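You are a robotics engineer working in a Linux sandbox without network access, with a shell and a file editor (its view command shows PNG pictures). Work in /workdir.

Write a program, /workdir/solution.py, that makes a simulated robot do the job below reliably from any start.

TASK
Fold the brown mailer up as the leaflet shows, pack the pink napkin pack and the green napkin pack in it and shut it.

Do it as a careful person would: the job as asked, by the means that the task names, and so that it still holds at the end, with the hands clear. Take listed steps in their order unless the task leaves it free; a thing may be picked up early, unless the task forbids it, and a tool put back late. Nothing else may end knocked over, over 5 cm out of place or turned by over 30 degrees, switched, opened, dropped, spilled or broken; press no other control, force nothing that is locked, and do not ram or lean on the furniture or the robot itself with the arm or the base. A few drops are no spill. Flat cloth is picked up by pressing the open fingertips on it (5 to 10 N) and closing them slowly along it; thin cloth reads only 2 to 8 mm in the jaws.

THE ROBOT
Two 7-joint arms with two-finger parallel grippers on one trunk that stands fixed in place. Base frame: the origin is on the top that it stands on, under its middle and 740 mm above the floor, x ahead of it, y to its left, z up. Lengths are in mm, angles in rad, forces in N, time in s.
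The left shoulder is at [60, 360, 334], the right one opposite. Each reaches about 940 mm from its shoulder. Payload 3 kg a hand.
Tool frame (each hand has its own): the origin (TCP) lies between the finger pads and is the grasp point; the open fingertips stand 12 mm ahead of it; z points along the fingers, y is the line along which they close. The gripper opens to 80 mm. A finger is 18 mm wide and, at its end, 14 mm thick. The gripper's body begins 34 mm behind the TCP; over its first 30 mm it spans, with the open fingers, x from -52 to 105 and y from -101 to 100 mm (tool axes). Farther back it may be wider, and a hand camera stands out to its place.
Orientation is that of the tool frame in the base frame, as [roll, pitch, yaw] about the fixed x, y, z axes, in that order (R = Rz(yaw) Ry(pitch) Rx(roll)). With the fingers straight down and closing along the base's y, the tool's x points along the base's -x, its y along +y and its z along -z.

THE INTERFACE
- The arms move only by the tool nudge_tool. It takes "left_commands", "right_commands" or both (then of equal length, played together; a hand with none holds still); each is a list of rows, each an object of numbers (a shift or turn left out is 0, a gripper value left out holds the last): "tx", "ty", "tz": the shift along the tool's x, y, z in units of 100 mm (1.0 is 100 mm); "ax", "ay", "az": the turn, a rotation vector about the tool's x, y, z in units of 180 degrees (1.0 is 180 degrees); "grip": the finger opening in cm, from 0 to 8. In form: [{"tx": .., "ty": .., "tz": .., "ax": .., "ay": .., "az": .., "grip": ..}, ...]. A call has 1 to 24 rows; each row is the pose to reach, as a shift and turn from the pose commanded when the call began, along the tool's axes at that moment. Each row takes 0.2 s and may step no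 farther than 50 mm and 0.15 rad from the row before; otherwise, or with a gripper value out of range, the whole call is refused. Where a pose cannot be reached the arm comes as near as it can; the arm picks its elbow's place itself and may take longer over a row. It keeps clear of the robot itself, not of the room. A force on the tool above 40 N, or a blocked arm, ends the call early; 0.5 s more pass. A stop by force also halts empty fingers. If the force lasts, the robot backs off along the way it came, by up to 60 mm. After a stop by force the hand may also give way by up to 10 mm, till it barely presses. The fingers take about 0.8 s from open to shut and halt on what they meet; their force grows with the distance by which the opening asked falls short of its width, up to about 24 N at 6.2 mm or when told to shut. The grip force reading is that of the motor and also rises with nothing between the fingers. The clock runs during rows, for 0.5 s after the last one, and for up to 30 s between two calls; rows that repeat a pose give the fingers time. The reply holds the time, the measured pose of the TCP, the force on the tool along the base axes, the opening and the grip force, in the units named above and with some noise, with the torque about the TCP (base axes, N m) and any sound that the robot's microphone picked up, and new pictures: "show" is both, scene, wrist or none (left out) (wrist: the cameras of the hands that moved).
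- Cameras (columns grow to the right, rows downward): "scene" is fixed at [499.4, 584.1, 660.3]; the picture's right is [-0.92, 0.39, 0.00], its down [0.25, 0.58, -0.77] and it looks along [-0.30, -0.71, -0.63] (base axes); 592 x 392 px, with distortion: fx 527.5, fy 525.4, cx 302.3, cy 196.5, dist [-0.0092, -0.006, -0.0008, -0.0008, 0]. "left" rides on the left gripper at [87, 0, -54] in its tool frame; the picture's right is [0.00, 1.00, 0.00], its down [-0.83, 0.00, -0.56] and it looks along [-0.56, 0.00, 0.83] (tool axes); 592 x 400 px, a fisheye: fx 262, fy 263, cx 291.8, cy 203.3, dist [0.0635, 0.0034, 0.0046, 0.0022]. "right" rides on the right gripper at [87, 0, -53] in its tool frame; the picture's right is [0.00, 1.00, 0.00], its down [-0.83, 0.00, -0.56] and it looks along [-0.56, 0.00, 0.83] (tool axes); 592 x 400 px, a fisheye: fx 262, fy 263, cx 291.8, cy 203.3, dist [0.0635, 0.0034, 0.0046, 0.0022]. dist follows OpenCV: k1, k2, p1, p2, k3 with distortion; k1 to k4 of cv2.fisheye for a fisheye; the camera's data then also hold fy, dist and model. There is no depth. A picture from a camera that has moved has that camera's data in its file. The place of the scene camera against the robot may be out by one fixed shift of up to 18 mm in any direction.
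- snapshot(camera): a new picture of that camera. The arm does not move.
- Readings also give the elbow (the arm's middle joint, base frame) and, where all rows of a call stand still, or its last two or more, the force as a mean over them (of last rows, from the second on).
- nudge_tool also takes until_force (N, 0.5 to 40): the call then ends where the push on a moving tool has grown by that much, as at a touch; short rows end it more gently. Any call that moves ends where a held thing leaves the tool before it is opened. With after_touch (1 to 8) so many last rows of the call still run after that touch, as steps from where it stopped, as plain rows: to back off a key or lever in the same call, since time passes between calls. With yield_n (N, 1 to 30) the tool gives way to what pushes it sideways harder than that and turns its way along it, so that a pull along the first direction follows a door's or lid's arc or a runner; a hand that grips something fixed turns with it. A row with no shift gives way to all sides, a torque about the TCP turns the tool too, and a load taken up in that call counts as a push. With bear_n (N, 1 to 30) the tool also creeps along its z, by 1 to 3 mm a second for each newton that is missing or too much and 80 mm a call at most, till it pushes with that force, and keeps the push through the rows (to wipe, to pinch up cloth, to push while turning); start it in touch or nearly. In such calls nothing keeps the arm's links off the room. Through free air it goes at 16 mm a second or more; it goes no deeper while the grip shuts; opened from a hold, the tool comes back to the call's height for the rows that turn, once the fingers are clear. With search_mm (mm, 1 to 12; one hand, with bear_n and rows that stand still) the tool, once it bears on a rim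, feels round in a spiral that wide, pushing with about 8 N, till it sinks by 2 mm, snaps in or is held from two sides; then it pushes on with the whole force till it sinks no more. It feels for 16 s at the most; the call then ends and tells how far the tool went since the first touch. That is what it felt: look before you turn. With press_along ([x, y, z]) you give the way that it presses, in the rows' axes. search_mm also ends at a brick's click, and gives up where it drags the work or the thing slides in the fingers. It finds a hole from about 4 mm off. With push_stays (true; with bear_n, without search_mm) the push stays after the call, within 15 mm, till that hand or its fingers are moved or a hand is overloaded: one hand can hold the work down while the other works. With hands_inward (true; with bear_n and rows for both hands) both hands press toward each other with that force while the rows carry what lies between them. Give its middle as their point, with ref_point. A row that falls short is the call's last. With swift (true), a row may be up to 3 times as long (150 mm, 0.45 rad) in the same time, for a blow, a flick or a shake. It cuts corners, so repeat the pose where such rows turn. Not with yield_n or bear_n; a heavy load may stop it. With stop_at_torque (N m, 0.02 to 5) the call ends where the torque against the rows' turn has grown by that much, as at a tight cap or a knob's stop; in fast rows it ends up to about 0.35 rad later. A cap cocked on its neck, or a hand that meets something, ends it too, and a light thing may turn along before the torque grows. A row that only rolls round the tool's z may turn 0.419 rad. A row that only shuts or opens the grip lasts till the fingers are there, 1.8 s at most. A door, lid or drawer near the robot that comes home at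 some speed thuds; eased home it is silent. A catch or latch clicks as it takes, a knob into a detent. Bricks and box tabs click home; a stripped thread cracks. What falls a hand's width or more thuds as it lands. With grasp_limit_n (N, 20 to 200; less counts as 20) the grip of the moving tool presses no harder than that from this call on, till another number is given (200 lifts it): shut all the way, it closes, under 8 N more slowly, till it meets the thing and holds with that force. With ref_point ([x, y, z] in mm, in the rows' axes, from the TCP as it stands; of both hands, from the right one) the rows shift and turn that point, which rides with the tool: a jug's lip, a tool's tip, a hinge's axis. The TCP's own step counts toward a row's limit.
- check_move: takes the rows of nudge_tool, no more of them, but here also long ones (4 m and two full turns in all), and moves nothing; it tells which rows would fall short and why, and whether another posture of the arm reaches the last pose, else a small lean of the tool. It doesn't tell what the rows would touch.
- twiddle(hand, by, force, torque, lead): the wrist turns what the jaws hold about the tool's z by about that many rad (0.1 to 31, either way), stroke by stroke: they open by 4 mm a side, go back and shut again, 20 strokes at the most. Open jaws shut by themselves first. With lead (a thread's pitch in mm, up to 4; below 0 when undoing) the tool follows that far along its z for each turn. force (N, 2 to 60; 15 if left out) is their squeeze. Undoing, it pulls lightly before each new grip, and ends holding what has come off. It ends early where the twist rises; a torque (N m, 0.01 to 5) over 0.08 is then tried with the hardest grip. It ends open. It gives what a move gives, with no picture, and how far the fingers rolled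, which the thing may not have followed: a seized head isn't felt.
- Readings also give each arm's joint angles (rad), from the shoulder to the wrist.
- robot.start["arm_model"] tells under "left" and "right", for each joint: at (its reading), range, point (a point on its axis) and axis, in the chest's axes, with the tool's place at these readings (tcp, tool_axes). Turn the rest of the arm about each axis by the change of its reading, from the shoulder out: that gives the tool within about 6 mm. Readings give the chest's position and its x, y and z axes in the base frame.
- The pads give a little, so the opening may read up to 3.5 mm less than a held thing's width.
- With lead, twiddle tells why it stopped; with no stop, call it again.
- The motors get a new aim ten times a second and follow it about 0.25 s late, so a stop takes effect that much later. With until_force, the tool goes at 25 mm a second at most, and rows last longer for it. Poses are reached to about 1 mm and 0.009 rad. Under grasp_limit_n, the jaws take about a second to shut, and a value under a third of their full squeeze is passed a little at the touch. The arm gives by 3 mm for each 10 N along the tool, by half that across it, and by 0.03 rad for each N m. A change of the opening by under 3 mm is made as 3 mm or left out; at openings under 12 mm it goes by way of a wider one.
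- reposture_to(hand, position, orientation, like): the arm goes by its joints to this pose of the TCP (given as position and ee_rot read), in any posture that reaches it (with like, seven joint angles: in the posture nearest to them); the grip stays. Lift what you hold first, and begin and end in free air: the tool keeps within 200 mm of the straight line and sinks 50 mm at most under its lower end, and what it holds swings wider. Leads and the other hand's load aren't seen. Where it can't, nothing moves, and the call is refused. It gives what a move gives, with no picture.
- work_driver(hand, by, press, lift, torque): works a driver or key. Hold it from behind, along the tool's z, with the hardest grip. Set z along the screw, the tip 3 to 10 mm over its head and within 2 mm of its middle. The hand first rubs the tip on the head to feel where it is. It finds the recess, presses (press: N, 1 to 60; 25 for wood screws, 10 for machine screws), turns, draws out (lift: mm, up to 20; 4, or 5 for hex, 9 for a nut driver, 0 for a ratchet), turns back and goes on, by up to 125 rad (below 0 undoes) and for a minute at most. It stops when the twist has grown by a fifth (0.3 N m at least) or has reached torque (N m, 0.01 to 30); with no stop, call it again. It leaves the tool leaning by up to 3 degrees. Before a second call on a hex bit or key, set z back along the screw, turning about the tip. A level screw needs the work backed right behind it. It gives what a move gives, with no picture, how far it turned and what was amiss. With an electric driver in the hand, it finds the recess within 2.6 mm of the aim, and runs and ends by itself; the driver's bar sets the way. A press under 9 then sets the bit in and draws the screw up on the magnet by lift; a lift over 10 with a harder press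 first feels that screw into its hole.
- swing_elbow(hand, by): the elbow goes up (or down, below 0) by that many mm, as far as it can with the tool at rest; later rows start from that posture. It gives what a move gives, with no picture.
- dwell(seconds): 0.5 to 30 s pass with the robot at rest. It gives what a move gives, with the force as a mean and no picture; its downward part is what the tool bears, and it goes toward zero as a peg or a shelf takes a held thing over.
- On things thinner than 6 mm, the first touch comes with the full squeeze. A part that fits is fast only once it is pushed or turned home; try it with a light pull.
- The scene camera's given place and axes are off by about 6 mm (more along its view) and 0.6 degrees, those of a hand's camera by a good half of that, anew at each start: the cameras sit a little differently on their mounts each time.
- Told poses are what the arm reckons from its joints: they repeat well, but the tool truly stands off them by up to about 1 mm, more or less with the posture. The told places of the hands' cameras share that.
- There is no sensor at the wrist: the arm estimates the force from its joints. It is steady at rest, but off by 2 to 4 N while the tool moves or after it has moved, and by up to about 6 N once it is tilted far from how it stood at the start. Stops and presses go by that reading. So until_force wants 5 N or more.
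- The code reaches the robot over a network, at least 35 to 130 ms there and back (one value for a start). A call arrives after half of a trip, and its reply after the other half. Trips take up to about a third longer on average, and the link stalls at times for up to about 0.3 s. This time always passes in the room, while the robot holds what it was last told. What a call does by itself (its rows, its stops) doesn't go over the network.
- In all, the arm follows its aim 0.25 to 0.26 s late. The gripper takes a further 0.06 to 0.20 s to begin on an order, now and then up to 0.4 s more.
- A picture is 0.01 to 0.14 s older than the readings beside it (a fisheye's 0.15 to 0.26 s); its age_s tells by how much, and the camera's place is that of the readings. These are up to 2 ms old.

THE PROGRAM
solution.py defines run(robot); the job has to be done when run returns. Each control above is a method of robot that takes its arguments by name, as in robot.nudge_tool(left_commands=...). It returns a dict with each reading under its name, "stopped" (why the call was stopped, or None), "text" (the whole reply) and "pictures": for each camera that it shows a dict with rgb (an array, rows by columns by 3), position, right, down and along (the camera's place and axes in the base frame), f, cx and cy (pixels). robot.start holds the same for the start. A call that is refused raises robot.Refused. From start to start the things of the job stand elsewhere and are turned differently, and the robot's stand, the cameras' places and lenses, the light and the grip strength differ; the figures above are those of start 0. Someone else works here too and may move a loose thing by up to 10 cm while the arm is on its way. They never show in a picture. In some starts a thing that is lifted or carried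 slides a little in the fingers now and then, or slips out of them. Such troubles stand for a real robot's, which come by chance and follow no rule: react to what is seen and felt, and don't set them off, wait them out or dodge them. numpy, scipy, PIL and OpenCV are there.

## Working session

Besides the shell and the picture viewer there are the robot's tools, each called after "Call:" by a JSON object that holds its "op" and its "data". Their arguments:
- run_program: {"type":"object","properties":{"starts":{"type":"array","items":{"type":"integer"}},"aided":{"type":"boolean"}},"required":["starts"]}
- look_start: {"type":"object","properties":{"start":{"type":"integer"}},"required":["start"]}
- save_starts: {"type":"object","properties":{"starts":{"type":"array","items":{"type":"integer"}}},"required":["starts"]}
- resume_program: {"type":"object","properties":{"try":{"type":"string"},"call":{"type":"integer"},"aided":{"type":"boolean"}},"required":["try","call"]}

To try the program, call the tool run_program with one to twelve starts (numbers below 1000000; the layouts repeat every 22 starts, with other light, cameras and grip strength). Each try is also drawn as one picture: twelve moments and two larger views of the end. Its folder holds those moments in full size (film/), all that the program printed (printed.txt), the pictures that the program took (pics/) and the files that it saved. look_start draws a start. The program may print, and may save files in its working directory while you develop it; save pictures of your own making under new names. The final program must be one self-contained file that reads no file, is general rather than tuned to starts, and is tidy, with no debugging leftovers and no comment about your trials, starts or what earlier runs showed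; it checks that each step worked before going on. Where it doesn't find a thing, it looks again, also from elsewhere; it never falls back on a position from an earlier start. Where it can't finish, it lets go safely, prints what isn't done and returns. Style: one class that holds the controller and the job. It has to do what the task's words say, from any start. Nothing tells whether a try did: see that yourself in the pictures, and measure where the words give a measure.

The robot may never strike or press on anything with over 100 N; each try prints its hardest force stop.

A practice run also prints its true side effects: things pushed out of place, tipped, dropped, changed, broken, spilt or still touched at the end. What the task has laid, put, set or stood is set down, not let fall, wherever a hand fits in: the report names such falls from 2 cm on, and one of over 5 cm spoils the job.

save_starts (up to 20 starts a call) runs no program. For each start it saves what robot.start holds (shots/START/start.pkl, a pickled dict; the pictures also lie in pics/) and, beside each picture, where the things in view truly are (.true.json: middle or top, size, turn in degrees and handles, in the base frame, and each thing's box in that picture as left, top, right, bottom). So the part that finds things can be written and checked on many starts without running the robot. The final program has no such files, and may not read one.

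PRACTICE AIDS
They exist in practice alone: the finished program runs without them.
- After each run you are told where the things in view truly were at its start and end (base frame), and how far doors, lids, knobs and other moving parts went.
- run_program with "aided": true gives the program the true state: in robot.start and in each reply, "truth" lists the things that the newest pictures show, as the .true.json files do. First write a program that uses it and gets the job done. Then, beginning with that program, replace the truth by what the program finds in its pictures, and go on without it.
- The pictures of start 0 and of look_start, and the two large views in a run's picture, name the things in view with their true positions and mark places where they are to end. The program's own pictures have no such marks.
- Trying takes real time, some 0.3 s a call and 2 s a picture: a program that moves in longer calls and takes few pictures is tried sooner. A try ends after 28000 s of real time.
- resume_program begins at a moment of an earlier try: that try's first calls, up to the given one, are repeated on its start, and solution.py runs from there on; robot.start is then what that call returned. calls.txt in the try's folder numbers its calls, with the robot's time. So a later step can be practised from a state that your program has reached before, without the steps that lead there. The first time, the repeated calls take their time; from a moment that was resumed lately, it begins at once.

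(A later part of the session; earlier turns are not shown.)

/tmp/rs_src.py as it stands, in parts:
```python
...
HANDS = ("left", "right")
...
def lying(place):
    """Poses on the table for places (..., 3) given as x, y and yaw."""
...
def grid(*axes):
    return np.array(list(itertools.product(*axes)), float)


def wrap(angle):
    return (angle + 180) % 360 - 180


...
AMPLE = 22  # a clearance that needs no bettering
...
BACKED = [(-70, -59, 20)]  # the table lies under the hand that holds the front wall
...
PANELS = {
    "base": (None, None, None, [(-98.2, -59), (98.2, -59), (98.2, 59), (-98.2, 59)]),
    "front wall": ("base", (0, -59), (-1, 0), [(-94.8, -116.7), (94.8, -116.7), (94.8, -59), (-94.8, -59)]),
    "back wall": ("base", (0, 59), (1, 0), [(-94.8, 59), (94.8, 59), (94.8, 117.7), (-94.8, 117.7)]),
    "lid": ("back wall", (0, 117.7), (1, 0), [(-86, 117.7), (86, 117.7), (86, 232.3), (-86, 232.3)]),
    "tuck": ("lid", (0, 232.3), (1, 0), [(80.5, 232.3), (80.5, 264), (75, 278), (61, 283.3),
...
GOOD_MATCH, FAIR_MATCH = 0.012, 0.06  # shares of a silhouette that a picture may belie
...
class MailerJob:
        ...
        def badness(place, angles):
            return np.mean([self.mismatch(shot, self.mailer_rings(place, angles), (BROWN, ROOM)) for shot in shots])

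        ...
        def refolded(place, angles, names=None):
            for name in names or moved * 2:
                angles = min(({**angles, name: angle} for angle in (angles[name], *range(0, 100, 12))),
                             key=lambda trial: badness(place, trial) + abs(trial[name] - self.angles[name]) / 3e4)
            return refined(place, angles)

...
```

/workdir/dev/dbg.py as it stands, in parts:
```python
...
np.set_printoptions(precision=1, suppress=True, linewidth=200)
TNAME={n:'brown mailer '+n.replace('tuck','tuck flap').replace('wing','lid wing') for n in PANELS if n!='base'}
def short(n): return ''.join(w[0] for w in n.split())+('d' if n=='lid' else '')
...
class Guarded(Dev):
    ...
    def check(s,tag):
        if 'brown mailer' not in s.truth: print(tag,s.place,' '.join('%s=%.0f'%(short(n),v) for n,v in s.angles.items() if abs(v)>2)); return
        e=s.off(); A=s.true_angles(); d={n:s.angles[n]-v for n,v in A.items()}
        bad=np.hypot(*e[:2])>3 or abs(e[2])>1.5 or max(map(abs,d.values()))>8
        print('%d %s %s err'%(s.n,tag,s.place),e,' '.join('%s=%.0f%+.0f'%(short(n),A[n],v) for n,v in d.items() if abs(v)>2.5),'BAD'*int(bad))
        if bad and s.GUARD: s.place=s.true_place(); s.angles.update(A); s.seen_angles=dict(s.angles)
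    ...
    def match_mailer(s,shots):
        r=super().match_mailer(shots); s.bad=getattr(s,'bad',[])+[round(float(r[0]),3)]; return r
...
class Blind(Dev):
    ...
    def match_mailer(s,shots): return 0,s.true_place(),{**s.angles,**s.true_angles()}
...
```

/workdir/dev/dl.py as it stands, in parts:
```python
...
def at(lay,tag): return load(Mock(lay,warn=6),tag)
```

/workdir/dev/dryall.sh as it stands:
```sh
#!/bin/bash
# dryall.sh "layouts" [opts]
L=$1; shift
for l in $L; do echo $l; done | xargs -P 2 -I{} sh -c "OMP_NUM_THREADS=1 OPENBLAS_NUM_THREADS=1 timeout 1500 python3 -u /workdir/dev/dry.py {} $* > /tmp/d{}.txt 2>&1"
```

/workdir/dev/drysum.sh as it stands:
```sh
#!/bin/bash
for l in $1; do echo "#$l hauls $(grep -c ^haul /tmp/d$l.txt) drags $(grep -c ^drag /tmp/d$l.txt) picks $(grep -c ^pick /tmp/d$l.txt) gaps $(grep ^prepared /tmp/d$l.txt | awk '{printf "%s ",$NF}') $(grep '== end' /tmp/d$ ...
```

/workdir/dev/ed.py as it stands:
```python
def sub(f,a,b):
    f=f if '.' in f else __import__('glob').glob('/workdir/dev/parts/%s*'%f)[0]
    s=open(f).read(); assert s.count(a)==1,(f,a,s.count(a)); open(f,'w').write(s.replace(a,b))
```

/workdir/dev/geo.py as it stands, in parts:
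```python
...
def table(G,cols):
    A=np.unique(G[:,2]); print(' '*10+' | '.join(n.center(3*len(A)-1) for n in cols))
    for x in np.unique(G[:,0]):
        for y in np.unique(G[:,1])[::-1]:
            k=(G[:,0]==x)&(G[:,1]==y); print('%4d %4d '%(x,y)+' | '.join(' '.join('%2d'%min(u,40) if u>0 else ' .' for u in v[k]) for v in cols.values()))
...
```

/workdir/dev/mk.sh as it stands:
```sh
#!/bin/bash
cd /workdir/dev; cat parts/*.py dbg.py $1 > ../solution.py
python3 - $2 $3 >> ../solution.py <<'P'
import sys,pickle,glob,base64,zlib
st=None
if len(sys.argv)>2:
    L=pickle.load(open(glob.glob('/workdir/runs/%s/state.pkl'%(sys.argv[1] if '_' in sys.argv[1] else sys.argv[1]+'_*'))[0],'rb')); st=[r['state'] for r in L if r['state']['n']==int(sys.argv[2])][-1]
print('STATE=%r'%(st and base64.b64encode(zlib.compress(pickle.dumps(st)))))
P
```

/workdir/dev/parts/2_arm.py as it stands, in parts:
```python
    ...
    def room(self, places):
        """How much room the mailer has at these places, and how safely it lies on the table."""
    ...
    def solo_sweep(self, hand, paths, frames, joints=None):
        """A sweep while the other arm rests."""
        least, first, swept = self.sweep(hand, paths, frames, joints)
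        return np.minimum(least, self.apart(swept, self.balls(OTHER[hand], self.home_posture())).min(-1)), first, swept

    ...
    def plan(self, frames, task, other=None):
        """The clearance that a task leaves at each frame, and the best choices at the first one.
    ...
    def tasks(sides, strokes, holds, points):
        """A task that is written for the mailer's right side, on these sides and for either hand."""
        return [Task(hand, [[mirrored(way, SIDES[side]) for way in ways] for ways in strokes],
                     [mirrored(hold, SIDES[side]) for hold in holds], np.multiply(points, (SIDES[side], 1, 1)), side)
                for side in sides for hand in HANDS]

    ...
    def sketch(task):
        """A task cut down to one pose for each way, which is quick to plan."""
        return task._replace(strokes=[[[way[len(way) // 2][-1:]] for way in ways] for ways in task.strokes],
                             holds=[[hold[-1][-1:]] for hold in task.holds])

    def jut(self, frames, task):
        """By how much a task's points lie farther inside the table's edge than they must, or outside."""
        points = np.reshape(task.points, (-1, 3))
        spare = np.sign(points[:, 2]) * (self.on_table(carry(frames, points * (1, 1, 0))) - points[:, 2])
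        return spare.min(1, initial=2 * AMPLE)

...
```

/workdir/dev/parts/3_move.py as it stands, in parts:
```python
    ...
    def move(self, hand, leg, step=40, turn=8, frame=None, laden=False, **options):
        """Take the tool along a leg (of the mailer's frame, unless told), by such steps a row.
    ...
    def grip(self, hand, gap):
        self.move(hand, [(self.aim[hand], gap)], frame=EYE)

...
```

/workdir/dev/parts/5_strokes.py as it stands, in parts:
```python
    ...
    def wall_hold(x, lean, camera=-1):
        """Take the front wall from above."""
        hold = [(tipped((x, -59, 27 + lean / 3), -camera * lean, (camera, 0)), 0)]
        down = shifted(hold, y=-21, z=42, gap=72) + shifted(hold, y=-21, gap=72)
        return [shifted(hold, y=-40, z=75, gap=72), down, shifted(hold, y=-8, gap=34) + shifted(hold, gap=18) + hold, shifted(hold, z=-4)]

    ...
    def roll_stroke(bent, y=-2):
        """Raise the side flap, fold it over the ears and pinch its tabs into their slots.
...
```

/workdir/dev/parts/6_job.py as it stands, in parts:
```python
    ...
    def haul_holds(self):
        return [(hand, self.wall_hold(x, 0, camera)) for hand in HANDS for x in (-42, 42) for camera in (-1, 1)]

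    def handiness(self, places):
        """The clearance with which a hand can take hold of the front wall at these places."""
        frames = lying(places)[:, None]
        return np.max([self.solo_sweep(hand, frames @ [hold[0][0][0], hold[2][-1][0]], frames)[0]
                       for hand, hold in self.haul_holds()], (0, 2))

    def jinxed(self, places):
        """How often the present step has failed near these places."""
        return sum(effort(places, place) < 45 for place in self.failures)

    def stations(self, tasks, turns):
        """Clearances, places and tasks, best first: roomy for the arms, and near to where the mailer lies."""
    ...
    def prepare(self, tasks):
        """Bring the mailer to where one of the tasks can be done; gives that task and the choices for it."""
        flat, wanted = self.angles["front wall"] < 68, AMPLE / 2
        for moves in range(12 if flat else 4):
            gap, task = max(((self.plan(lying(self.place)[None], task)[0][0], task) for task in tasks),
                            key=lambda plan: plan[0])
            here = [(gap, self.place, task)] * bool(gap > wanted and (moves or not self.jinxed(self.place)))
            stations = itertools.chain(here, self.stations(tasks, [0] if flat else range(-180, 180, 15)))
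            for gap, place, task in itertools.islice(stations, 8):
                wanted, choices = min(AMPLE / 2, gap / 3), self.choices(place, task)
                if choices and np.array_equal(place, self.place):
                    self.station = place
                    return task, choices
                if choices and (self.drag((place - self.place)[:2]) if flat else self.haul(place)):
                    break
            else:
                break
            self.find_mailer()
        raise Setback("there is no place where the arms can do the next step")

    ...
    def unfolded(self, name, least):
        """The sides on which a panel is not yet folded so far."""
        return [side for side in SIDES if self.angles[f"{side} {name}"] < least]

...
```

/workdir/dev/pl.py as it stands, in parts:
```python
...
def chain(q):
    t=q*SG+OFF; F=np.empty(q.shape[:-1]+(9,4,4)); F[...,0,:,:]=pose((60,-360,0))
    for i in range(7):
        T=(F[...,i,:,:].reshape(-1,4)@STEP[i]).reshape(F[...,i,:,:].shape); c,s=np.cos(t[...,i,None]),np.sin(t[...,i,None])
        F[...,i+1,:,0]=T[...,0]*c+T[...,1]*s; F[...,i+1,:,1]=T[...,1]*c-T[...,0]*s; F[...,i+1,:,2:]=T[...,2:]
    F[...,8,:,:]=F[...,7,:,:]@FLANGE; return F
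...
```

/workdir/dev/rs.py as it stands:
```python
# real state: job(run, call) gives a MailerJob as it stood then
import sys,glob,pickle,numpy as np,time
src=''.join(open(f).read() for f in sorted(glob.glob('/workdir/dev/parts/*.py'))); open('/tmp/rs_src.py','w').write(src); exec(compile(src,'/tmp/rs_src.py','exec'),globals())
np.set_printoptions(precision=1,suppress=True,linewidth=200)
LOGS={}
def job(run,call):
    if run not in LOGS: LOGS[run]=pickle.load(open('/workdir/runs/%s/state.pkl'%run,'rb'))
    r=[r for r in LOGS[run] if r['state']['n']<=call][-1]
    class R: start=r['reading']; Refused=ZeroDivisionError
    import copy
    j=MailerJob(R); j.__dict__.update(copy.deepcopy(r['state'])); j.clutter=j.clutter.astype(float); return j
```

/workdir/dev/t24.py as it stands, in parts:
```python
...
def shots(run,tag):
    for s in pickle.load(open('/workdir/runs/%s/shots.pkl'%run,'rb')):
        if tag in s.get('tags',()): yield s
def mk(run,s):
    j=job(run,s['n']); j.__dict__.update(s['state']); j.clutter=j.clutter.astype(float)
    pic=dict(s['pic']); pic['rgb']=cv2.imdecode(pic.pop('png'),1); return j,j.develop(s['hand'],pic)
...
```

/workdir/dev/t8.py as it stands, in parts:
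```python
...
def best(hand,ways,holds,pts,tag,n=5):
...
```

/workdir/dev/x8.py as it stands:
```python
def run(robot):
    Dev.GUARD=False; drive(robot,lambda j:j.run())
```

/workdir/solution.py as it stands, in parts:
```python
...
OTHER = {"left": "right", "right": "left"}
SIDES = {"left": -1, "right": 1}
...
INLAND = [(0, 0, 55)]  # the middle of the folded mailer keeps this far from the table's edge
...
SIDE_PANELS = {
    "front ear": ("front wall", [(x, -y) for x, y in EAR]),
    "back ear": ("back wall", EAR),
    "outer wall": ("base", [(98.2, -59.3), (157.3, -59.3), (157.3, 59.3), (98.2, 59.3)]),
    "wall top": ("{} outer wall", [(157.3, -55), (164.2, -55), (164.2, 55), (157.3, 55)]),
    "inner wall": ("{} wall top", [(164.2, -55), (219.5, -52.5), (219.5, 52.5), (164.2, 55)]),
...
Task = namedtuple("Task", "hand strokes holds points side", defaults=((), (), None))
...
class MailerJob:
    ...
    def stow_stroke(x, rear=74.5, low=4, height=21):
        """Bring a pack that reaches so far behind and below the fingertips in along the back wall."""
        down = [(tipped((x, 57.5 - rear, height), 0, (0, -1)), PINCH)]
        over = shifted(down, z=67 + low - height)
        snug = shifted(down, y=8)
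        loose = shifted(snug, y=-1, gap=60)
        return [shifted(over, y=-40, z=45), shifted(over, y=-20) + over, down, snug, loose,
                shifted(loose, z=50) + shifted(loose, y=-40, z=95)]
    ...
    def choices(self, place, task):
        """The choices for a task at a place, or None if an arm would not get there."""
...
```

```bash
cd /workdir/dev; cat t23.py; cat > t30.py <<'P'
from rs import *
j=job('061_start60',758); print(j.place, j.room(j.place[None]), j.handiness(j.place[None]))
frames=lying(j.place[None])[:,None]
for hand in HANDS:
  for x in (-70,-42,0,42,70):
    o=[]
    for lean in (0,22):
      for cam in (-1,1):
        hold=j.wall_hold(x,lean,cam)
        o.append(j.solo_sweep(hand, frames @ [hold[0][0][0], hold[2][-1][0]], frames)[0].max())
    print(hand,x,np.array(o))
P
python3 t30.py
```

```text
from rs import *
np.set_printoptions(precision=1)
def terms(j,hand,way,q,M,other=None):
    out={}
    def put(k,v): out[k]=min(out.get(k,999),float(v))
    for aim in j.landmarks(way):
        q,miss=j.follow(hand,q,M@aim); b=j.balls(hand,q); m=400*np.minimum(q-LOWEST,HIGHEST-q); put('q%d'%(m.argmin()+1),m.min())
        put('own',j.ball_gaps(b[WRIST],b[ROOT],BALL_RADIUS[WRIST],BALL_RADIUS[ROOT]).min()); put('table',j.table_gap(b,OUTER&~HAND)); put('post',j.box_gap(b[OUTER],BALL_RADIUS[OUTER],POST))
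        for n,P in j.outlines(j.angles).items():
            if P[:,2].max()>20:
                for k in np.flatnonzero(OUTER&~HAND): put('%s:%d'%(n,k),j.box_gap(b[[k]],BALL_RADIUS[[k]],[(M,P.min(0),P.max(0))])+6)
        if other is not None: put('apart',j.apart(b,other))
    return {k:round(v) for k,v in sorted(out.items(),key=lambda kv:kv[1])[:4]},b
def show(run,call,make):
    j=job(run,call); T=make(j); M=lying(j.place); P=[j.plan(M[None],t) for t in T]; k=np.argmax([p[0][0] for p in P]); t=T[k]; (hold,hq),*W=P[k][1]
    print(run,call,j.place,t.hand,t.side,P[k][0],'lid %.0f'%j.angles['lid']); b=None
    if hold: o,b=terms(j,OTHER[t.hand],hold,hq,M); print('   hold',o)
    for way,q in W: print('   work',terms(j,t.hand,way,q,M,b)[0])
stow=lambda j:[Task(h,[[j.stow_stroke(30)]],(),INLAND) for h in HANDS]
wing=lambda j:j.tasks(j.unfolded("wing",WING_SET),[[j.swing_stroke(86,112,156,10,g) for g in (80,60)]],[j.wall_hold(*h) for h in LID_HOLDS],INLAND)
kink=lambda j:j.tasks(SIDES,[[j.kink_stroke(c) for c in (1,-1)]],[j.wall_hold(*h) for h in LID_HOLDS],INLAND)
import re
for run in ('056_start49','056_start61','056_start52'):
    L=open('/workdir/runs/%s/log.txt'%run).read().split('\n'); step=None; n=0
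    for l in L:
        if l.startswith('=='): step=l
        m=re.match(r'(\d+) find',l)
        if m: n=int(m[1])
        if l.startswith('prepared'):
            f=stow if 'packing' in step else wing if 'wings' in step else kink if 'creasing' in step else None
            if f: show(run,n,f)
[205.2  85.8 -59. ] [64.4] [-8.5]
left -70 [-22.6 -27.3 -23.7   4. ]
left -42 [-16.1 -16.1 -27.5  -0.3]
left 0 [  0.6   0.6 -47.1 -15.9]
left 42 [ -8.5  -8.5 -10.3  -2. ]
left 70 [4.2 4.2 1.4 1.4]
right -70 [ -0.1  -0.1 -24.7 -21.3]
right -42 [-28.2 -28.2 -18.4 -18.4]
right 0 [ -3.9  -3.9 -15.9 -15.9]
right 42 [-58.  -10.    1.2   4.5]
right 70 [-48.7   5.2 -11.4 -11.4]
```

```bash
cd /workdir/dev; cat > t31.py <<'P'
from rs import *
j=job('061_start60',488); print(j.place,j.table)
holds = [j.wall_hold(-70, *hold) for hold in ((22, -1), (11, -1), (0, 1), (22, 1))]
points = BACKED + [(98, -8, 5)]
T=j.tasks(['right'], [[j.roll_stroke(False)]], holds, points)
def ev(task,places): return np.array([j.jut(lying(places),task), j.room(places)+10, j.plan(lying(places),task)[0], j.handiness(places)+5])
t0=time.time()
for gap,place,task in itertools.islice(j.stations(T,range(-180,180,15)),8):
    print('%.0f'%gap,place,task.hand,ev(task,place[None]).T,'t%.0f'%(time.time()-t0))
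    for size in (1,1,.5):
        P=place+size*grid((0,-8,8),(0,-10,10),(0,-7,7)); g=ev(task,P); k=g.min(0).argmax(); place=P[k]; print('     ',place,g[:,k],'t%.0f'%(time.time()-t0))
P
python3 t31.py
```

```text
[197.3 103.9  47.6] [[ -1.    0.  441.3]
 [ -0.   -1.  440.7]
 [  1.   -0.  299.2]
 [  0.    1.  849.8]]
9 [200.  100.  -72.4] left [[44.  81.1  8.8 23.4]] t30
      [208.  110.  -72.4] [44.  73.2 10.4 28.3] t31
      [216.  100.  -72.4] [44.  65.1 10.4 34.7] t32
      [220.   95.  -68.9] [44.  60.9 16.4 25.5] t33
2 [185.  120.  -57.4] left [[44.  39.1  1.6 10.4]] t39
      [185.  130.  -50.4] [44.  21.1  3.5 23.7] t40
      [185.  140.  -50.4] [44.  21.1  4.3 23.7] t41
      [185.  145.  -46.9] [44.  12.5  6.7 30.8] t42
4 [230.   80.  -57.4] right [[18.2 50.9  3.9 10.4]] t42
      [230.   80.  -57.4] [18.2 50.9  3.9 10.4] t43
      [230.   80.  -57.4] [18.2 50.9  3.9 10.4] t44
      [230.   80.  -57.4] [18.2 50.9  3.9 10.4] t45
2 [200.  160.  -42.4] left [[27.8 16.7  1.7 27.9]] t45
      [192.  150.  -42.4] [35.8  8.7  5.1 34.4] t46
      [192.  150.  -42.4] [35.8  8.7  5.1 34.4] t47
      [188.  145.  -45.9] [44.  13.1  7.1 35.3] t47
6 [230.  140.  -57.4] left [[18.5 51.3  5.6 43.7]] t50
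      [238.  130.  -64.4] [21.4 43.1 13.9 49.1] t51
      [238.  120.  -64.4] [21.3 43.  14.4 45.7] t52
      [242.  120.  -64.4] [17.3 39.  16.2 48.1] t53
7 [ 125.  -160.   197.6] left [[44.   9.7 14.   6.5]] t53
      [ 133.  -160.   197.6] [44.   9.7  8.9  9.3] t54
      [ 133.  -160.   197.6] [44.   9.7  8.9  9.3] t54
      [ 129.  -155.   197.6] [44.  14.7 10.8  9.1] t55
1 [170.  -80.   17.6] right [[28.  23.   6.   0.9]] t55
      [170.  -70.   17.6] [28.1 13.1  3.4  3.4] t56
      [170.  -70.   17.6] [28.1 13.1  3.4  3.4] t57
      [170.  -70.   17.6] [28.1 13.1  3.4  3.4] t58
2 [ 170.  -120.     2.6] right [[25.2 33.7  1.5  2. ]] t58
      [ 178.  -130.    -4.4] [18.2 35.3  4.   6.2] t59
      [ 186.  -130.    -4.4] [10.2 37.1  4.5  6.7] t60
      [ 190.  -125.    -4.4] [ 6.2 32.8  5.6  7.1] t60
```

```bash
cd /workdir/runs; for s in 46 50 77; do echo "#$s"; grep -B6 -A4 "^Setback" 061_start$s/log.txt | cut -c1-200 | head -50; done; cat /workdir/dev/t24.py
```

```text
#46
prepared left side right [303.8  -1.4  84. ] hold [0] cpu6 gap 20
  241 glance [ 1.3  0.3 -0.3] 0.008 0.008 true [1.2 0.4 0. ]
242 take_hold M+0-1+0  |r F1,-0,1 w71.4
243 close M-2+1+0 fw=90 bw=80 |r F1,-1,2 w2.7
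244 grip M-3+1+0  |r F-1,-1,1 w2.7 e2
245 steadied M-2-0+0 tilt1  |r F2,-2,1 w2.7
Setback (folding the ears): the right hand was stopped in row 3 (right hand): the force on the tool passed its limit at 40 N (the readings are from after the stop); the commanded pose is now the measu
246 leave_hold M-2-0+0 fw=79 |r F1,1,-0 w71.7
247 leave_hold M-2-0+0  |r F1,1,-0 w71.7
   posture left off 0.19 False
260 find[0.018, 0.01] [303.2  -3.6  84.5] err [ 0.7 -0.8 -0.5] lfe=84+4 
--
546 grip M-2+2+0  |l F1,0,-0 w2.7
547 steadied M-2+2+0  |l F-0,4,16 w2.7 e4
551 roll M-3+2+0  |r F2,1,1 w0.0
552 lift M-3+2+0 rfe=89 rbe=88 row=86 rwt=4 riw=3 rw=78 |r F4,1,1 w0.0
553 fold M-3+2+0 bw=69 rwt=53 riw=41 rw=63 |r F-2,1,5 w70.0
554 down M-0+4+0 row=89 rwt=25 riw=99 rw=58 |r F0,-0,8 w56.1
Setback (rolling the side walls): the right hand was stopped in row 12 (right hand): the force on the tool passed its limit at 44 N (the readings are from after the stop); the commanded pose is now th
555 free M-1+3+0 rfe=87 rbe=76 row=51 rwt=27 riw=53 |r F1,1,0 w79.9
556 rise M-1+3+0  |r F1,0,-0 w79.9 e2
560 leave_hold M-2+2+0 fw=79 |l F1,0,-1 w71.7
561 leave_hold M-2+2+0  |l F1,1,-1 w71.7
--
593 steadied M-2+1-0  |l F-1,3,18 w2.7 e4
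   posture right off 0.16 False
597 roll M-2+1-0  |r F0,1,-0 w56.1
598 lift M-2+1-0 rbe=82 row=72 rwt=32 riw=62 |r F1,1,-0 w56.1
599 fold M-2+1+1 rfe=89 rbe=88 row=87 rwt=36 riw=70 rw=59 |r F2,1,1 w48.3
600 down M-2+1-0 rbe=90 row=89 rwt=22 riw=99 |r F2,-0,4 w50.7
Setback (rolling the side walls): the right hand was stopped in row 7 (right hand): the force on the tool passed its limit at 41 N (the readings are from after the stop); the commanded pose is now the
601 free M-2+1-0 rfe=87 rbe=76 row=50 rwt=27 riw=54 |r F1,1,-0 w74.5 e2
602 rise M-2+1-0  |r F0,1,-2 w74.5 e2
607 leave_hold M-2+1-0 fw=79 |l F1,1,-1 w71.7
608 leave_hold M-2+1-0  |l F2,0,-2 w71.7
--
639 grip M-3+1+0  |l F1,-1,-2 w2.7
640 steadied M-2+1+0  |l F2,1,3 w2.7 e4
645 roll M-2-0+0  |r F-1,2,1 w56.4
646 lift M-2-0+0 rbe=82 row=72 rwt=31 riw=62 |r F-0,1,0 w56.4
647 fold M-3+0+1 rfe=89 rbe=88 row=85 rwt=36 riw=71 rw=92 |r F2,1,2 w47.6
648 down M-4+0+1 rbe=89 row=89 rwt=19 riw=106 rw=118 |r F3,0,2 w40.5
Setback (rolling the side walls): the right hand was stopped in row 6 (left hand): the force on the tool passed its limit at 40 N (the readings are from after the stop); the commanded pose is now the 
649 free M-3+1+1 ld=7 rfe=87 rbe=76 row=50 rwt=27 riw=58 rw=64 |r F0,1,0 w64.3
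650 rise M-3+1+1  |r F0,1,-1 w64.3
655 leave_hold M-3+0+0 fw=79 |l F1,1,-0 w71.7
656 leave_hold M-3+0+0  |l F1,0,-2 w71.7
--
prepared right side right [304.9 -18.7 -70.5] hold [1] cpu7 gap 31
  682 glance [-0.9 -0.2  0.2] 0.044 0.044 true [ 0.1  0.7 -0.5]
#50
238 find[0.045, 0.022] [289.7 -20.5  94.4] err [ 0.5 -0.3 -0.4] lfe=85+3 
prepared left side right [289.7 -20.5  94.4] hold [0] cpu10 gap 20
  246 glance [ 0.4 -1.4  0. ] 0.002 0.002 true [ 0.3  0.5 -0.4]
247 take_hold M+0-0-0  |r F-3,-2,3 w71.6
248 close M-1+1-0 fw=90 |r F-9,2,24 w2.9
249 grip M-0+1-0  |r F-5,0,3 w2.7
Setback (folding the ears): the right hand was stopped in row 1 (right hand): the force on the tool passed its limit at 40 N (the readings are from after the stop); the commanded pose is now the measu
250 leave_hold M-0+1-0 fw=78 |r F-4,1,3 w71.6
251 leave_hold M-0+1-0  |r F-2,1,0 w71.6
   posture left off 0.16 False
263 find[0.045, 0.022] [288.3 -21.5  94.2] err [ 0.5 -0.7 -0.2] lfe=85+3 
#77
pick right pink [ 236.  -395.5   28.5] [ 0.1 -0.1  0.   2.9 -0.3  1.1 -0.1] lean 42
   posture right off 0.17 False
42 above M+0-0+1  |r F1,-1,-2 w79.9
  44 pack pink [ 232.1 -396.1   29.5] err [-2.9 -2.1 -0.5] z 8.0 tilt 0
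45 pick M+0-0+1  |r F1,-1,-1 w79.9
46 down M+0-0+1  |r F1,-1,4 w79.9
Setback (laying the pink pack aside): the right hand was stopped in row 5 (right hand): the force on the tool changed by as much as was asked; the commanded pose now lies on the row's line, as far alo
47 free M+0-0+1  |r F0,-1,-3 w79.9
48 rise M+0-0+1  |r F0,1,-1 w79.9 e2
  54 pack pink [ 228.3 -336.5   24.4] err [-0.7 -1.5 -0.6] z 8.0 tilt 0
58 find[0.001] [277.9 -82.2 113.3] err [1.5 0.3 0.7]  
from rs import *
import cv2
def shots(run,tag):
    for s in pickle.load(open('/workdir/runs/%s/shots.pkl'%run,'rb')):
        if tag in s.get('tags',()): yield s
def mk(run,s):
    j=job(run,s['n']); j.__dict__.update(s['state']); j.clutter=j.clutter.astype(float)
    pic=dict(s['pic']); pic['rgb']=cv2.imdecode(pic.pop('png'),1); return j,j.develop(s['hand'],pic)
if __name__=='__main__':
    ims=[]
    for run in ['056_start44','056_start49','056_start52','056_start61','056_start59','056_start48']:
        for s in list(shots(run,'match_load'))[:1]:
            j,shot=mk(run,s); t=s['state']['truth'][j.carried+' napkin pack']
            held=np.linalg.inv(j.grasp[1][2][0][0])
            im=cv2.resize(shot['rgb'].astype(np.uint8)[...,::-1].copy(),None,fx=2,fy=2,interpolation=cv2.INTER_CUBIC)
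            r=j.project(shot,j.pack_rings(s['tool']@held))
            for p in r.reshape(-1,2): cv2.circle(im,tuple(int(v) for v in (p*2+.5)),1,(0,0,255),-1)
            ims.append(im[150:650,300:880])
    cv2.imwrite('../v/load.png',np.vstack([np.hstack(ims[:3]),np.hstack(ims[3:6])]))
```

```bash
cd /workdir/dev; python3 - <<'P'
from ed import sub
sub('6','''    def haul_holds(self):
        return [(hand, self.wall_hold(x, 0, camera)) for hand in HANDS for x in (-42, 42) for camera in (-1, 1)]
''','''    def haul_holds(self, cramped=False):
        spots = [-42, 42] + [0] * cramped + [-70, 70] * (cramped and len(self.unfolded("wing", 20)) == 2)
        return [(hand, self.wall_hold(x, 0, camera)) for hand in HANDS for x in spots for camera in (-1, 1)]
''')
sub('6','''    def stations(self, tasks, turns):
        """Clearances, places and tasks, best first: roomy for the arms, and near to where the mailer lies."""
        checks = ((1500, lambda task, places: self.room(places) + 10),
                  (300, lambda task, places: self.plan(lying(places), self.sketch(task))[0]),
                  (40, lambda task, places: self.plan(lying(places), task)[0]),
                  (10, lambda task, places: self.handiness(places) + 5))
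        places, way = self.places(15, turns)
''','''    def checks(self):
        """The clearances that a task has to leave at a place, quickest first, and how many to work out at once."""
        return ((1500, lambda task, places: self.room(places) + 10),
                (300, lambda task, places: self.plan(lying(places), self.sketch(task))[0]),
                (40, lambda task, places: self.plan(lying(places), task)[0]),
                (10, lambda task, places: self.handiness(places) + 3))

    def rough_stations(self, tasks, turns):
        """Clearances, places and tasks, best first: roomy for the arms, and near to where the mailer lies."""
        checks = self.checks()
        places, way = self.places(15, turns)
''')
sub('6','''    def haul_plan(self, start, goal):
        """The best way to slide the mailer from start to goal by its front wall, with one grip."""
''','''    def stations(self, tasks, turns):
        """The roomy stations as they are found, then the tight ones, each moved a little to where it is roomiest."""
        tight = []
        for gap, place, task in itertools.islice(self.rough_stations(tasks, turns), 10):
            for size in (1, 1, 1, 0.5) * bool(gap < AMPLE / 2):
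                places = place + size * grid((0, -8, 8), (0, -10, 10), (0, -7, 7)[:len(turns)])
                gaps = np.min([check(task, places) for _, check in self.checks()], 0)
                gap, place = gaps.max(), places[gaps.argmax()]
            if gap >= AMPLE / 2:
                yield gap, place, task
            else:
                tight.append((gap, place, task))
        yield from sorted(tight, key=lambda station: 14 * self.jinxed(station[1]) - station[0])

    def haul_plan(self, start, goal):
        """The best way to slide the mailer from start to goal by its front wall, with one grip."""
''')
sub('6','''        for hand, hold in self.haul_holds() * bool(len(keep)):
''','''        cramped = bool(self.handiness(start[None])[0] < 5)
        for hand, hold in self.haul_holds(cramped) * bool(len(keep)):
''')
sub('6','''            if gap[route, swivel] > 0 and score''','''            if gap[route, swivel] > -6 * cramped and score''')
sub('6','''            stations = itertools.chain(here, self.stations(tasks, [0] if flat else range(-180, 180, 15)))
            for gap, place, task in itertools.islice(stations, 8):
''','''            stations = self.stations(tasks, [0] if flat else range(-180, 180, 15))
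            for gap, place, task in itertools.chain(here, stations, [(gap, self.place, task)] * bool(gap > -3)):
''')
sub('6','''        self.move(holder, hold[3], step=1)
        gap''','''        try:
            self.move(holder, hold[3], step=1)
        except Setback:
            self.move(holder, hold[3], step=0.5)
        gap''')
sub('6','''        self.angles.update(angles)
        self.move(hand, push[:-3], step=step, turn=6)
''','''        self.angles.update({name: (self.angles[name] + angle) / 2 for name, angle in angles.items()})
        self.move(hand, push[:-3], step=step, turn=6)
        self.angles.update(angles)
''')
sub('4','''        blobs = cv2.connectedComponents(inner.astype(np.uint8))[1]
        inner &= np.isin(blobs, blobs[inner & (mask > 0)])
        disc = np.ones((5, 5), np.uint8)
''','''        disc = np.ones((5, 5), np.uint8)
        blobs = cv2.connectedComponents(cv2.erode(inner.astype(np.uint8), disc))[1]
        joined = np.isin(blobs, blobs[mask > 0]) & (blobs > 0)
        inner &= (cv2.dilate(joined.astype(np.uint8), disc) | mask) > 0
''')
sub('4','''        def refined(place, angles):
''','''        def doubt(badness, _, angles):
            return badness + sum(abs(angles[name] - self.angles[name]) for name in PANELS) / 3e4

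        def refined(place, angles):
''')
sub('4','''                             key=lambda trial: badness(place, trial) + abs(trial[name] - self.angles[name]) / 3e4)
''','''                             key=lambda trial: doubt(badness(place, trial), place, trial))
''')
sub('4','''        best = min(found, key=lambda entry: entry[0])
        if best[0] > GOOD_MATCH:
            other = refolded(*best[1:], [name for name in list(PANELS)[1:] if name.split()[0] not in self.locked or "wing" in name])
            return other if other[0] < 0.7 * best[0] else best
        return best
''','''        best = min(found, key=lambda entry: doubt(*entry))
        if best[0] > GOOD_MATCH:
            loose = [name for name in list(PANELS)[1:] if name.split()[0] not in self.locked or "wing" in name]
            other = refolded(*best[1:], loose)
            return other if doubt(*other) < doubt(*best) - 0.3 * best[0] else best
        return best
''')
P
cat > t32.py <<'P'
# regression of match_mailer on the saved shots of a run
from t24 import *
import sys,glob,os
TN={n:'brown mailer '+n.replace('tuck','tuck flap').replace('wing','lid wing') for n in PANELS if n!='base'}
def short(n): return ''.join(w[0] for w in n.split())+('d' if n=='lid' else '')
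for run in sys.argv[1:]:
    S=list(shots(run,'find_mailer')); groups=[]
    for s in S:
        if groups and np.array_equal(groups[-1][-1]['state']['place'],s['state']['place']) and groups[-1][-1]['state']['angles']==s['state']['angles']: groups[-1].append(s)
        else: groups.append([s])
    o=[]
    for g in groups:
        k=2 if g[0]['state']['angles']['tuck']>10 else 1; res=[]
        for m in range(k,len(g)+1,k):
            sh=[mk(run,s) for s in g[:m][-(2+k):]]; j=sh[-1][0]; b,p,A=j.match_mailer([x[1] for x in sh]); T=g[m-1]['state']['truth']; t=T['brown mailer']
            e=np.array([*t['centre'][:2],t['yaw']])-p; e[2]=wrap(e[2]); d={short(n):round(A[n]-T[v]['now']) for n,v in TN.items() if v in T and abs(A[n]-T[v]['now'])>11}
            res.append((b,e,d))
            if b<(GOOD_MATCH if m==k else FAIR_MATCH): break
        b,e,d=res[-1]
        if len(res)>1 or b>GOOD_MATCH or d or np.hypot(*e[:2])>3.5 or abs(e[2])>1.5: o.append('%d%s%s%s'%(g[0]['n'],[round(float(r[0]),3) for r in res],e,d or ''))
    print(run,len(groups),*o,flush=True)
P
export OMP_NUM_THREADS=1; (time python3 t32.py 061_start{46,50,54,56,57,58}) > /tmp/a.txt 2>&1 & python3 t32.py 061_start{60,62,65,67,77} > /tmp/b.txt 2>&1; wait; cat /tmp/a.txt /tmp/b.txt
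```

```text
061_start46 34 234[0.023, 0.011][1.2 0.4 0. ] 256[0.018, 0.009][ 0.8  0.6 -0.5] 282[0.027, 0.014][ 0.7  0.  -0.9] 313[0.027, 0.014][ 1.  -0.2 -0.2] 344[0.028, 0.014][ 0.6  0.  -0.8] 375[0.049, 0.025][ 1.1 -0.2 -0.1] 448[0.023, 0.011][ 0.1 -0.1 -0.8] 478[0.03, 0.012][ 1.  -0.8 -0.2] 571[0.001][-0.4  0.  -0.4]{'rwt': -16, 'riw': -54} 584[0.008][ 0.9 -0.2 -0.3]{'row': 44, 'rwt': -16, 'riw': -52} 617[0.0][-0.1  0.2 -1. ]{'rwt': 64, 'riw': 36} 631[0.006][-0.   1.3 -0.9]{'rwt': 64, 'riw': 36} 665[0.0][-0.3  1.6 -0.7]{'fw': 11, 'rbe': -44, 'rwt': 63, 'riw': 32} 678[0.001][ 0.1  0.7 -0.5]{'fw': 11, 'rbe': -45, 'rwt': 26, 'riw': 33} 698[0.001][ 0.1  0.4 -0.2]{'fw': 11, 'rbe': -45, 'rwt': 26, 'riw': 33} 711[0.0][ 0.2 -0.1 -0.8]{'fw': 11, 'rbe': -37, 'rwt': 26, 'riw': 33} 746[0.003][-0.3  0.1 -0.5]{'rwt': 62, 'riw': 32} 759[0.0][-0.5 -0.6 -0.3]{'rbe': -43, 'rwt': 62, 'riw': 32} 795[0.0][-0.6 -0.7 -0.1]{'fw': 11, 'rbe': -40, 'rwt': 63, 'riw': 30} 808[0.0][ 0.4 -0.5 -0.6]{'rbe': -30, 'rwt': 63, 'riw': 30} 841[0.0][ 0.5  0.1 -0.2]{'rbe': -26, 'rwt': 62, 'riw': 30} 854[0.0][-0.4  0.5 -0.3]{'rbe': -24, 'row': -13, 'rwt': 52, 'riw': 30} 886[0.003][-0.5 -0.3 -0.5]{'rbe': 14, 'row': 17, 'rwt': 63, 'riw': 30}
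061_start50 31 234[0.044, 0.022][ 0.3  0.5 -0.4] 259[0.045, 0.022][ 0.7  0.5 -0.2] 282[0.029, 0.014][ 1.1 -0.3 -0.5] 316[0.029, 0.015][ 0.9  1.8 -0.3] 400[0.025, 0.013][ 1.3  1.  -0.2] 428[0.027, 0.013][ 0.5  1.4 -0.1] 597[0.0][-0.9  3.7  0.3] 673[0.0][-1.6  3.1 -0.2] 824[0.014, 0.014][ 1.3 -0.3 -0.1]
061_start54 35
061_start56 32 241[0.034, 0.017][ 0.1 -1.5 -0.1] 269[0.033, 0.017][ 0.3 -1.3 -0.7] 357[0.0][ 1.1 -0.1 -0. ]{'rfe': 12} 369[0.0][ 1.1 -0.3 -0.4]{'rfe': 12} 392[0.0][ 0.8  0.4 -0.6]{'rfe': 12} 407[0.0][ 0.6 -0.7  0. ]{'rfe': 12} 448[0.0][-2.7 -0.4 -0.4]{'rfe': 12} 463[0.034, 0.017][-0.3 -3.  -0.8]{'rfe': 12} 490[0.034, 0.017][-0.6 -3.1 -0.1]{'rwt': -14} 515[0.0][-1.8 -2.3 -0.3]{'rwt': -14} 582[0.0][-2.6 -3.3 -0.3] 763[0.0][-3.  -2.9 -0.1] 790[0.0][-3.  -3.4 -0.8] 895[0.0][ 2.9 -2.5 -1.1]
061_start57 28 286[0.025, 0.012][1.2 1.3 0.2] 318[0.025, 0.012][1.7 0.8 0.1] 335[0.02, 0.01][1.4 1.2 0.1]
061_start58 34 234[0.034, 0.017][ 0.4 -0.4  0.2] 264[0.034, 0.017][ 0.5 -0.1  0.1] 322[0.008][ 0.9 -0.  -0.4]{'lw': -45} 337[0.006][ 1.3 -1.  -0.5]{'lw': -45} 364[0.004][ 1.2 -1.3 -0.7]{'lw': -35} 377[0.005][ 0.9 -1.   0.1]{'lw': -36} 399[0.004][ 1.2 -2.  -0.1]{'lw': -36} 415[0.005][-1.4 -1.9 -0.6]{'lw': -36} 439[0.011][0.4 0.5 0.2]{'lw': -36} 457[0.006][ 0.5  0.9 -0.2]{'lw': -36} 490[0.01][-0.6  0.2 -0.9]{'lw': -35} 506[0.007][ 1.9  1.5 -0.9]{'lw': -35} 530[0.006][ 1.6  2.8 -1. ]{'lw': -36} 586[0.01][-1.5 -0.7  0.3]{'lw': -43} 599[0.009][-1.7 -0.9  0.1]{'lw': -43} 633[0.01][-1.5 -1.2 -0.5]{'lw': -43} 665[0.011][-1.2 -1.4 -0.7]{'lw': -43}

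real	3m5.744s
user	2m54.889s
sys	0m8.093s
061_start60 30
061_start62 26 647[0.0][-4.3  0.2 -0.4]
061_start65 30 357[0.0][-1.7  1.9 -0.4]{'rfe': 12} 374[0.0][-0.  -0.4 -0.2]{'rfe': 12} 404[0.0][-1.3  2.4 -0.1]{'rfe': 12} 422[0.0][ 0.5  0.1 -0.5]{'rfe': 12} 462[0.0][-3.   1.8 -0.6]{'rfe': 12} 475[0.0][0.1 0.7 0.6]{'rfe': 12}
061_start67 27 232[0.027, 0.014][-0.4 -0.4 -0.6] 264[0.027, 0.014][-0.6 -0.2 -0.1] 560[0.0][-3.  -2.  -0.6] 597[0.0][-3.1 -5.2  0.2]
061_start77 25 603[0.0][-3.6  0.2  0.4] 702[0.0][-0.1  4.2  0.1]
```

```bash
cd /workdir/dev; timeout 570 ./dryall.sh "16 9"; ./drysum.sh "16 9" 2>/dev/null
```

```text
#16 hauls 14 drags 2 picks 4 gaps 8 19 20 20 23 24 27 13 20 14 24 31 27 27 23   call 640 t1437 cpu355
      !! {'right_l5_2|tuck flap': -5.0}
      !! {'right_l5_2|tuck flap': -8.0}
      !! {'right_l5_2|tuck flap': -3.0}
      !! {'left q4': 3.02}
#9 hauls 16 drags 2 picks 4 gaps 25 26 20 20 23 21 26 17 25 18 21 26 19 27 19   call 701 t1586 cpu161
      !! {'left_l6_0|tuck flap': -10.0}
      !! {'left_palm|post1': -1.0}
      !! {'left_palm|post1': 2.0}
      !! {'right q7': -3.63, 'right_l5_2|tuck flap': -3.0}
```

```bash
cd /workdir/dev; cat t17.py; cat dl.py; cat x10_pry.py; cat x9.py
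```

```text
from dl import *
import itertools
class Stop(Exception): pass
for lay in map(int,sys.argv[1].split()):
    j=at(lay,'rtfw'); print('##',lay,j.table.tolist(),j.packs)
    def prep(tasks):
        t=time.process_time()
        for gap,place,task in itertools.islice(j.stations(tasks,range(-180,180,15)),4): print('   %.0f'%gap,place,task.hand,task.side)
        print('   cpu %.0f'%(time.process_time()-t)); raise Stop
    j.prepare=prep
    for name,A in (('raise_front',{}),('raise_back',{'front wall':80}),('fold_ear',{'back wall':80,'lid':5}),('fold_side',{f'{s} {e} ear':88 for s in SIDES for e in('front','back')})):
        j.angles.update(A); print(name)
        try: getattr(j,name)()
        except Stop: pass
import sys,glob,time,numpy as np,pickle
from dry import *
src=''.join(open(f).read() for f in sorted(glob.glob('/workdir/dev/parts/*.py')))+open('/workdir/dev/dbg.py').read()+open('/workdir/dev/dryjob.py').read()
open('/tmp/dl_src.py','w').write(src); exec(compile(src,'/tmp/dl_src.py','exec'),globals())
def at(lay,tag): return load(Mock(lay,warn=6),tag)
def pry_stroke(hinge, out, length, widest, camera, bite=3):
    def behind(angle):
        cos, sin = cos_sin(angle)
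        risen = length * sin if angle < 30 else 99
        lean = min(np.interp(risen, (1.5, 16), (4, 45)), np.interp(angle, (30, 90), (45, 26)))
        down_cos, down_sin = cos_sin(max(angle, 90 - lean))
        depth = np.interp(angle, (0, 60), (14, 12 + length / 20)) * np.interp(risen, (14, 28), (0, 1))
        corner = hinge + np.multiply(out, (length - np.interp(risen, (14, 24), (bite, 0))) * cos - depth * down_cos + 1.5 * sin)
        return jaws((*corner, 1.5 + length * sin - depth * down_sin - 1.5 * cos + np.interp(risen,(0,16),(1,0))), lean, out, camera, 27), 54
    first = np.degrees(np.arcsin(np.arange(0, 29, 2) / length))
    under, *push = [behind(angle) for angle in [*first, *np.arange(widest, first[-1]+2, -6)[::-1]]]
    back = [behind(angle) for angle in np.linspace(widest, SET * widest - 8, 6)[1:]]
    aside = np.multiply(out, 14)
    return [shifted([under], *aside, 90), shifted([under], *aside, 6), [under], push, back + shifted(back, *np.multiply(out,40), 55)]

def pry(self,hand,work,angles,out):
    (above,near,under,push,away),joints=work
    self.travel(hand,joints); self.move(hand,above+near,step=15)
    down=shifted(near,z=-8.5); self.move(hand,down,step=1.5)
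    dz=(self.measured(hand)-self.aim[hand])[2,3]-2.5; print('dz',dz)
    level=shifted(near,z=-6+dz+.2); self.move(hand,level)
    for d in np.arange(4.5,-9,-1.5):
        frame=lying(self.place)@pose((*np.multiply(out,d),dz+.2))
        self.move(hand,under,frame=frame,step=2); print(d,(np.linalg.inv(frame)@self.measured(hand)-under[0][0])[:3,3])
        if (self.reading[hand+'_contact_force']@frame[:3,:2])@out>11: break
    for z in np.arange(.7,8,.7):
        up=shifted(under,z=z); self.move(hand,up,frame=frame); self.note(self.robot.snapshot(camera='scene')); self.n+=1
        print(z,(np.linalg.inv(frame)@self.measured(hand)-under[0][0])[:3,3],{short(k):v for k,v in self.true_angles().items() if abs(v)>.15})
    self.robot.snapshot(camera=hand)
    self.rise(hand,60)
def job(self):
    self.survey()
    strokes=[[pry_stroke((98.2,0),(1,0),121.3,70,c) for c in (1,-1)]]
    holds=[self.press_stroke(-20,0,c) for c in ((0,1),(0,-1),(-1,0))]
    with self.steadied(self.tasks(SIDES,strokes,holds,[(240,0,10)])) as (hand,side,works):
        pry(self,hand,*works,{},(SIDES[side],0))
def run(robot):
    Dev.GUARD=False; drive(robot,job,quiet=False)
def pry_stroke(hinge, out, length, widest, camera, bite=3):
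    def behind(angle):
        cos, sin = cos_sin(angle)
        risen = length * sin if angle < 30 else 99
        lean = min(np.interp(risen, (1.5, 16), (4, 45)), np.interp(angle, (30, 90), (45, 26)))
        down_cos, down_sin = cos_sin(max(angle, 90 - lean))
        depth = np.interp(angle, (0, 60), (14, 12 + length / 20)) * np.interp(risen, (14, 28), (0, 1))
        corner = hinge + np.multiply(out, (length - np.interp(risen, (14, 24), (bite, 0))) * cos - depth * down_cos + 1.5 * sin)
        return jaws((*corner, 1.5 + length * sin - depth * down_sin - 1.5 * cos + np.interp(risen,(0,16),(1,0))), lean, out, camera, 27), 54
    first = np.degrees(np.arcsin(np.arange(0, 29, 2) / length))
    under, *push = [behind(angle) for angle in [*first, *np.arange(widest, first[-1]+2, -6)[::-1]]]
    back = [behind(angle) for angle in np.linspace(widest, SET * widest - 8, 6)[1:]]
    aside = np.multiply(out, 14)
    return [shifted([under], *aside, 90), shifted([under], *aside, 6), [under], push, back + shifted(back, *np.multiply(out,40), 55)]

def pry(self,hand,work,angles,out):
    (above,near,under,push,away),joints=work
    self.travel(hand,joints); self.move(hand,above+near,step=15)
    down=shifted(near,z=-8.5); self.move(hand,down,step=1.5)
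    dz=(self.measured(hand)-self.aim[hand])[2,3]-2.5; print('dz',dz)
    level=shifted(near,z=-6+dz+.2); self.move(hand,level)
    for d in np.arange(4.5,-9,-1.5):
        frame=lying(self.place)@pose((*np.multiply(out,d),dz+.2))
        self.move(hand,under,frame=frame,step=2); print(d,(np.linalg.inv(frame)@self.measured(hand)-under[0][0])[:3,3])
        if (self.reading[hand+'_contact_force']@frame[:3,:2])@out>11: break
    for z in np.arange(.7,8,.7):
        up=shifted(under,z=z); self.move(hand,up,frame=frame); self.note(self.robot.snapshot(camera='scene')); self.n+=1
        print(z,(np.linalg.inv(frame)@self.measured(hand)-under[0][0])[:3,3],{short(k):v for k,v in self.true_angles().items() if abs(v)>.15})
    self.robot.snapshot(camera=hand)
    self.rise(hand,60)
def job(self):
    self.survey()
    strokes=[[pry_stroke((98.2,0),(1,0),121.3,70,c) for c in (1,-1)]]
    holds=[self.press_stroke(-20,0,c) for c in ((0,1),(0,-1),(-1,0))]
    with self.steadied(self.tasks(SIDES,strokes,holds,[(240,0,10)])) as (hand,side,works):
        pry(self,hand,*works,{},(SIDES[side],0))
def run(robot):
    Dev.GUARD=False; drive(robot,job,quiet=False)
```

```bash
cd /workdir/dev; cat > t33.py <<'P'
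from dl import *
import itertools
class Stop(Exception): pass
lay=int(sys.argv[1])
j=at(lay,'rtfw'); print('##',lay,j.table.tolist(),j.packs,j.place); packs=j.packs; j.packs={}
def prep(tasks):
    t=time.process_time()
    for gap,place,task in itertools.islice(j.stations(tasks,range(-180,180,15)),6): print('   %.0f'%gap,place,task.hand,task.side,'way',j.choices(place,task) is not None,flush=True)
    print('   cpu %.0f'%(time.process_time()-t)); raise Stop
j.prepare=prep
def do(name,A={},f=None):
    j.angles.update(A); print(name,list(A)[:2],flush=True)
    try: (f or getattr(j,name))()
    except Stop: pass
def side(s): return {f'{s} {n}':90 for n in SIDE_PANELS if n!='wing'}
do('raise_front'); do('raise_back',{'front wall':80}); do('fold_ear',{'back wall':80,'lid':5})
do('fold_ear',{'left front ear':88}); do('fold_ear',{'right front ear':88}); do('fold_ear',{'left back ear':88}); j.angles['left back ear']=0; do('fold_ear',{'right back ear':88}); j.angles['left back ear']=88
for s in SIDES:
    keep=dict(j.angles); j.locked={OTHER[s]} ; do('fold_side '+s,{},j.fold_side); do('roll '+s,{s+' outer wall':40},j.fold_side); j.angles=keep
j.angles.update({**side('left'),**side('right'),'front wall':89,'back wall':89}); j.locked=set(SIDES)
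for x in (-30,30): do('stow',{},lambda:prep([Task(h,[[j.stow_stroke(x)]],(),INLAND) for h in HANDS]))
do('fold_wing',{'left wing':90}); do('fold_wing',{'left wing':0,'right wing':90}); do('kink_tuck',{'left wing':90})
P
ls /tmp/dry19_* /tmp/dry20_*; export OMP_NUM_THREADS=1 OPENBLAS_NUM_THREADS=1; nohup sh -c 'python3 t33.py 19 > /tmp/s19.txt 2>&1; ./dryall.sh "3 8 12"' >/dev/null 2>&1 &
cd /workdir/dev; nohup sh -c 'OMP_NUM_THREADS=1 python3 t33.py 20 > /tmp/s20.txt 2>&1' >/dev/null 2>&1 &
cd /workdir/dev; cp -r parts old/parts_063; ./mk.sh x8.py; python3 -c "import ast;ast.parse(open('/workdir/solution.py').read())"
```

```text
/tmp/dry19_ltgpa.pkl
/tmp/dry19_ltppa.pkl
/tmp/dry19_rtfw.pkl
/tmp/dry20_ltgpa.pkl
/tmp/dry20_ltppa.pkl
/tmp/dry20_rtfw.pkl
```

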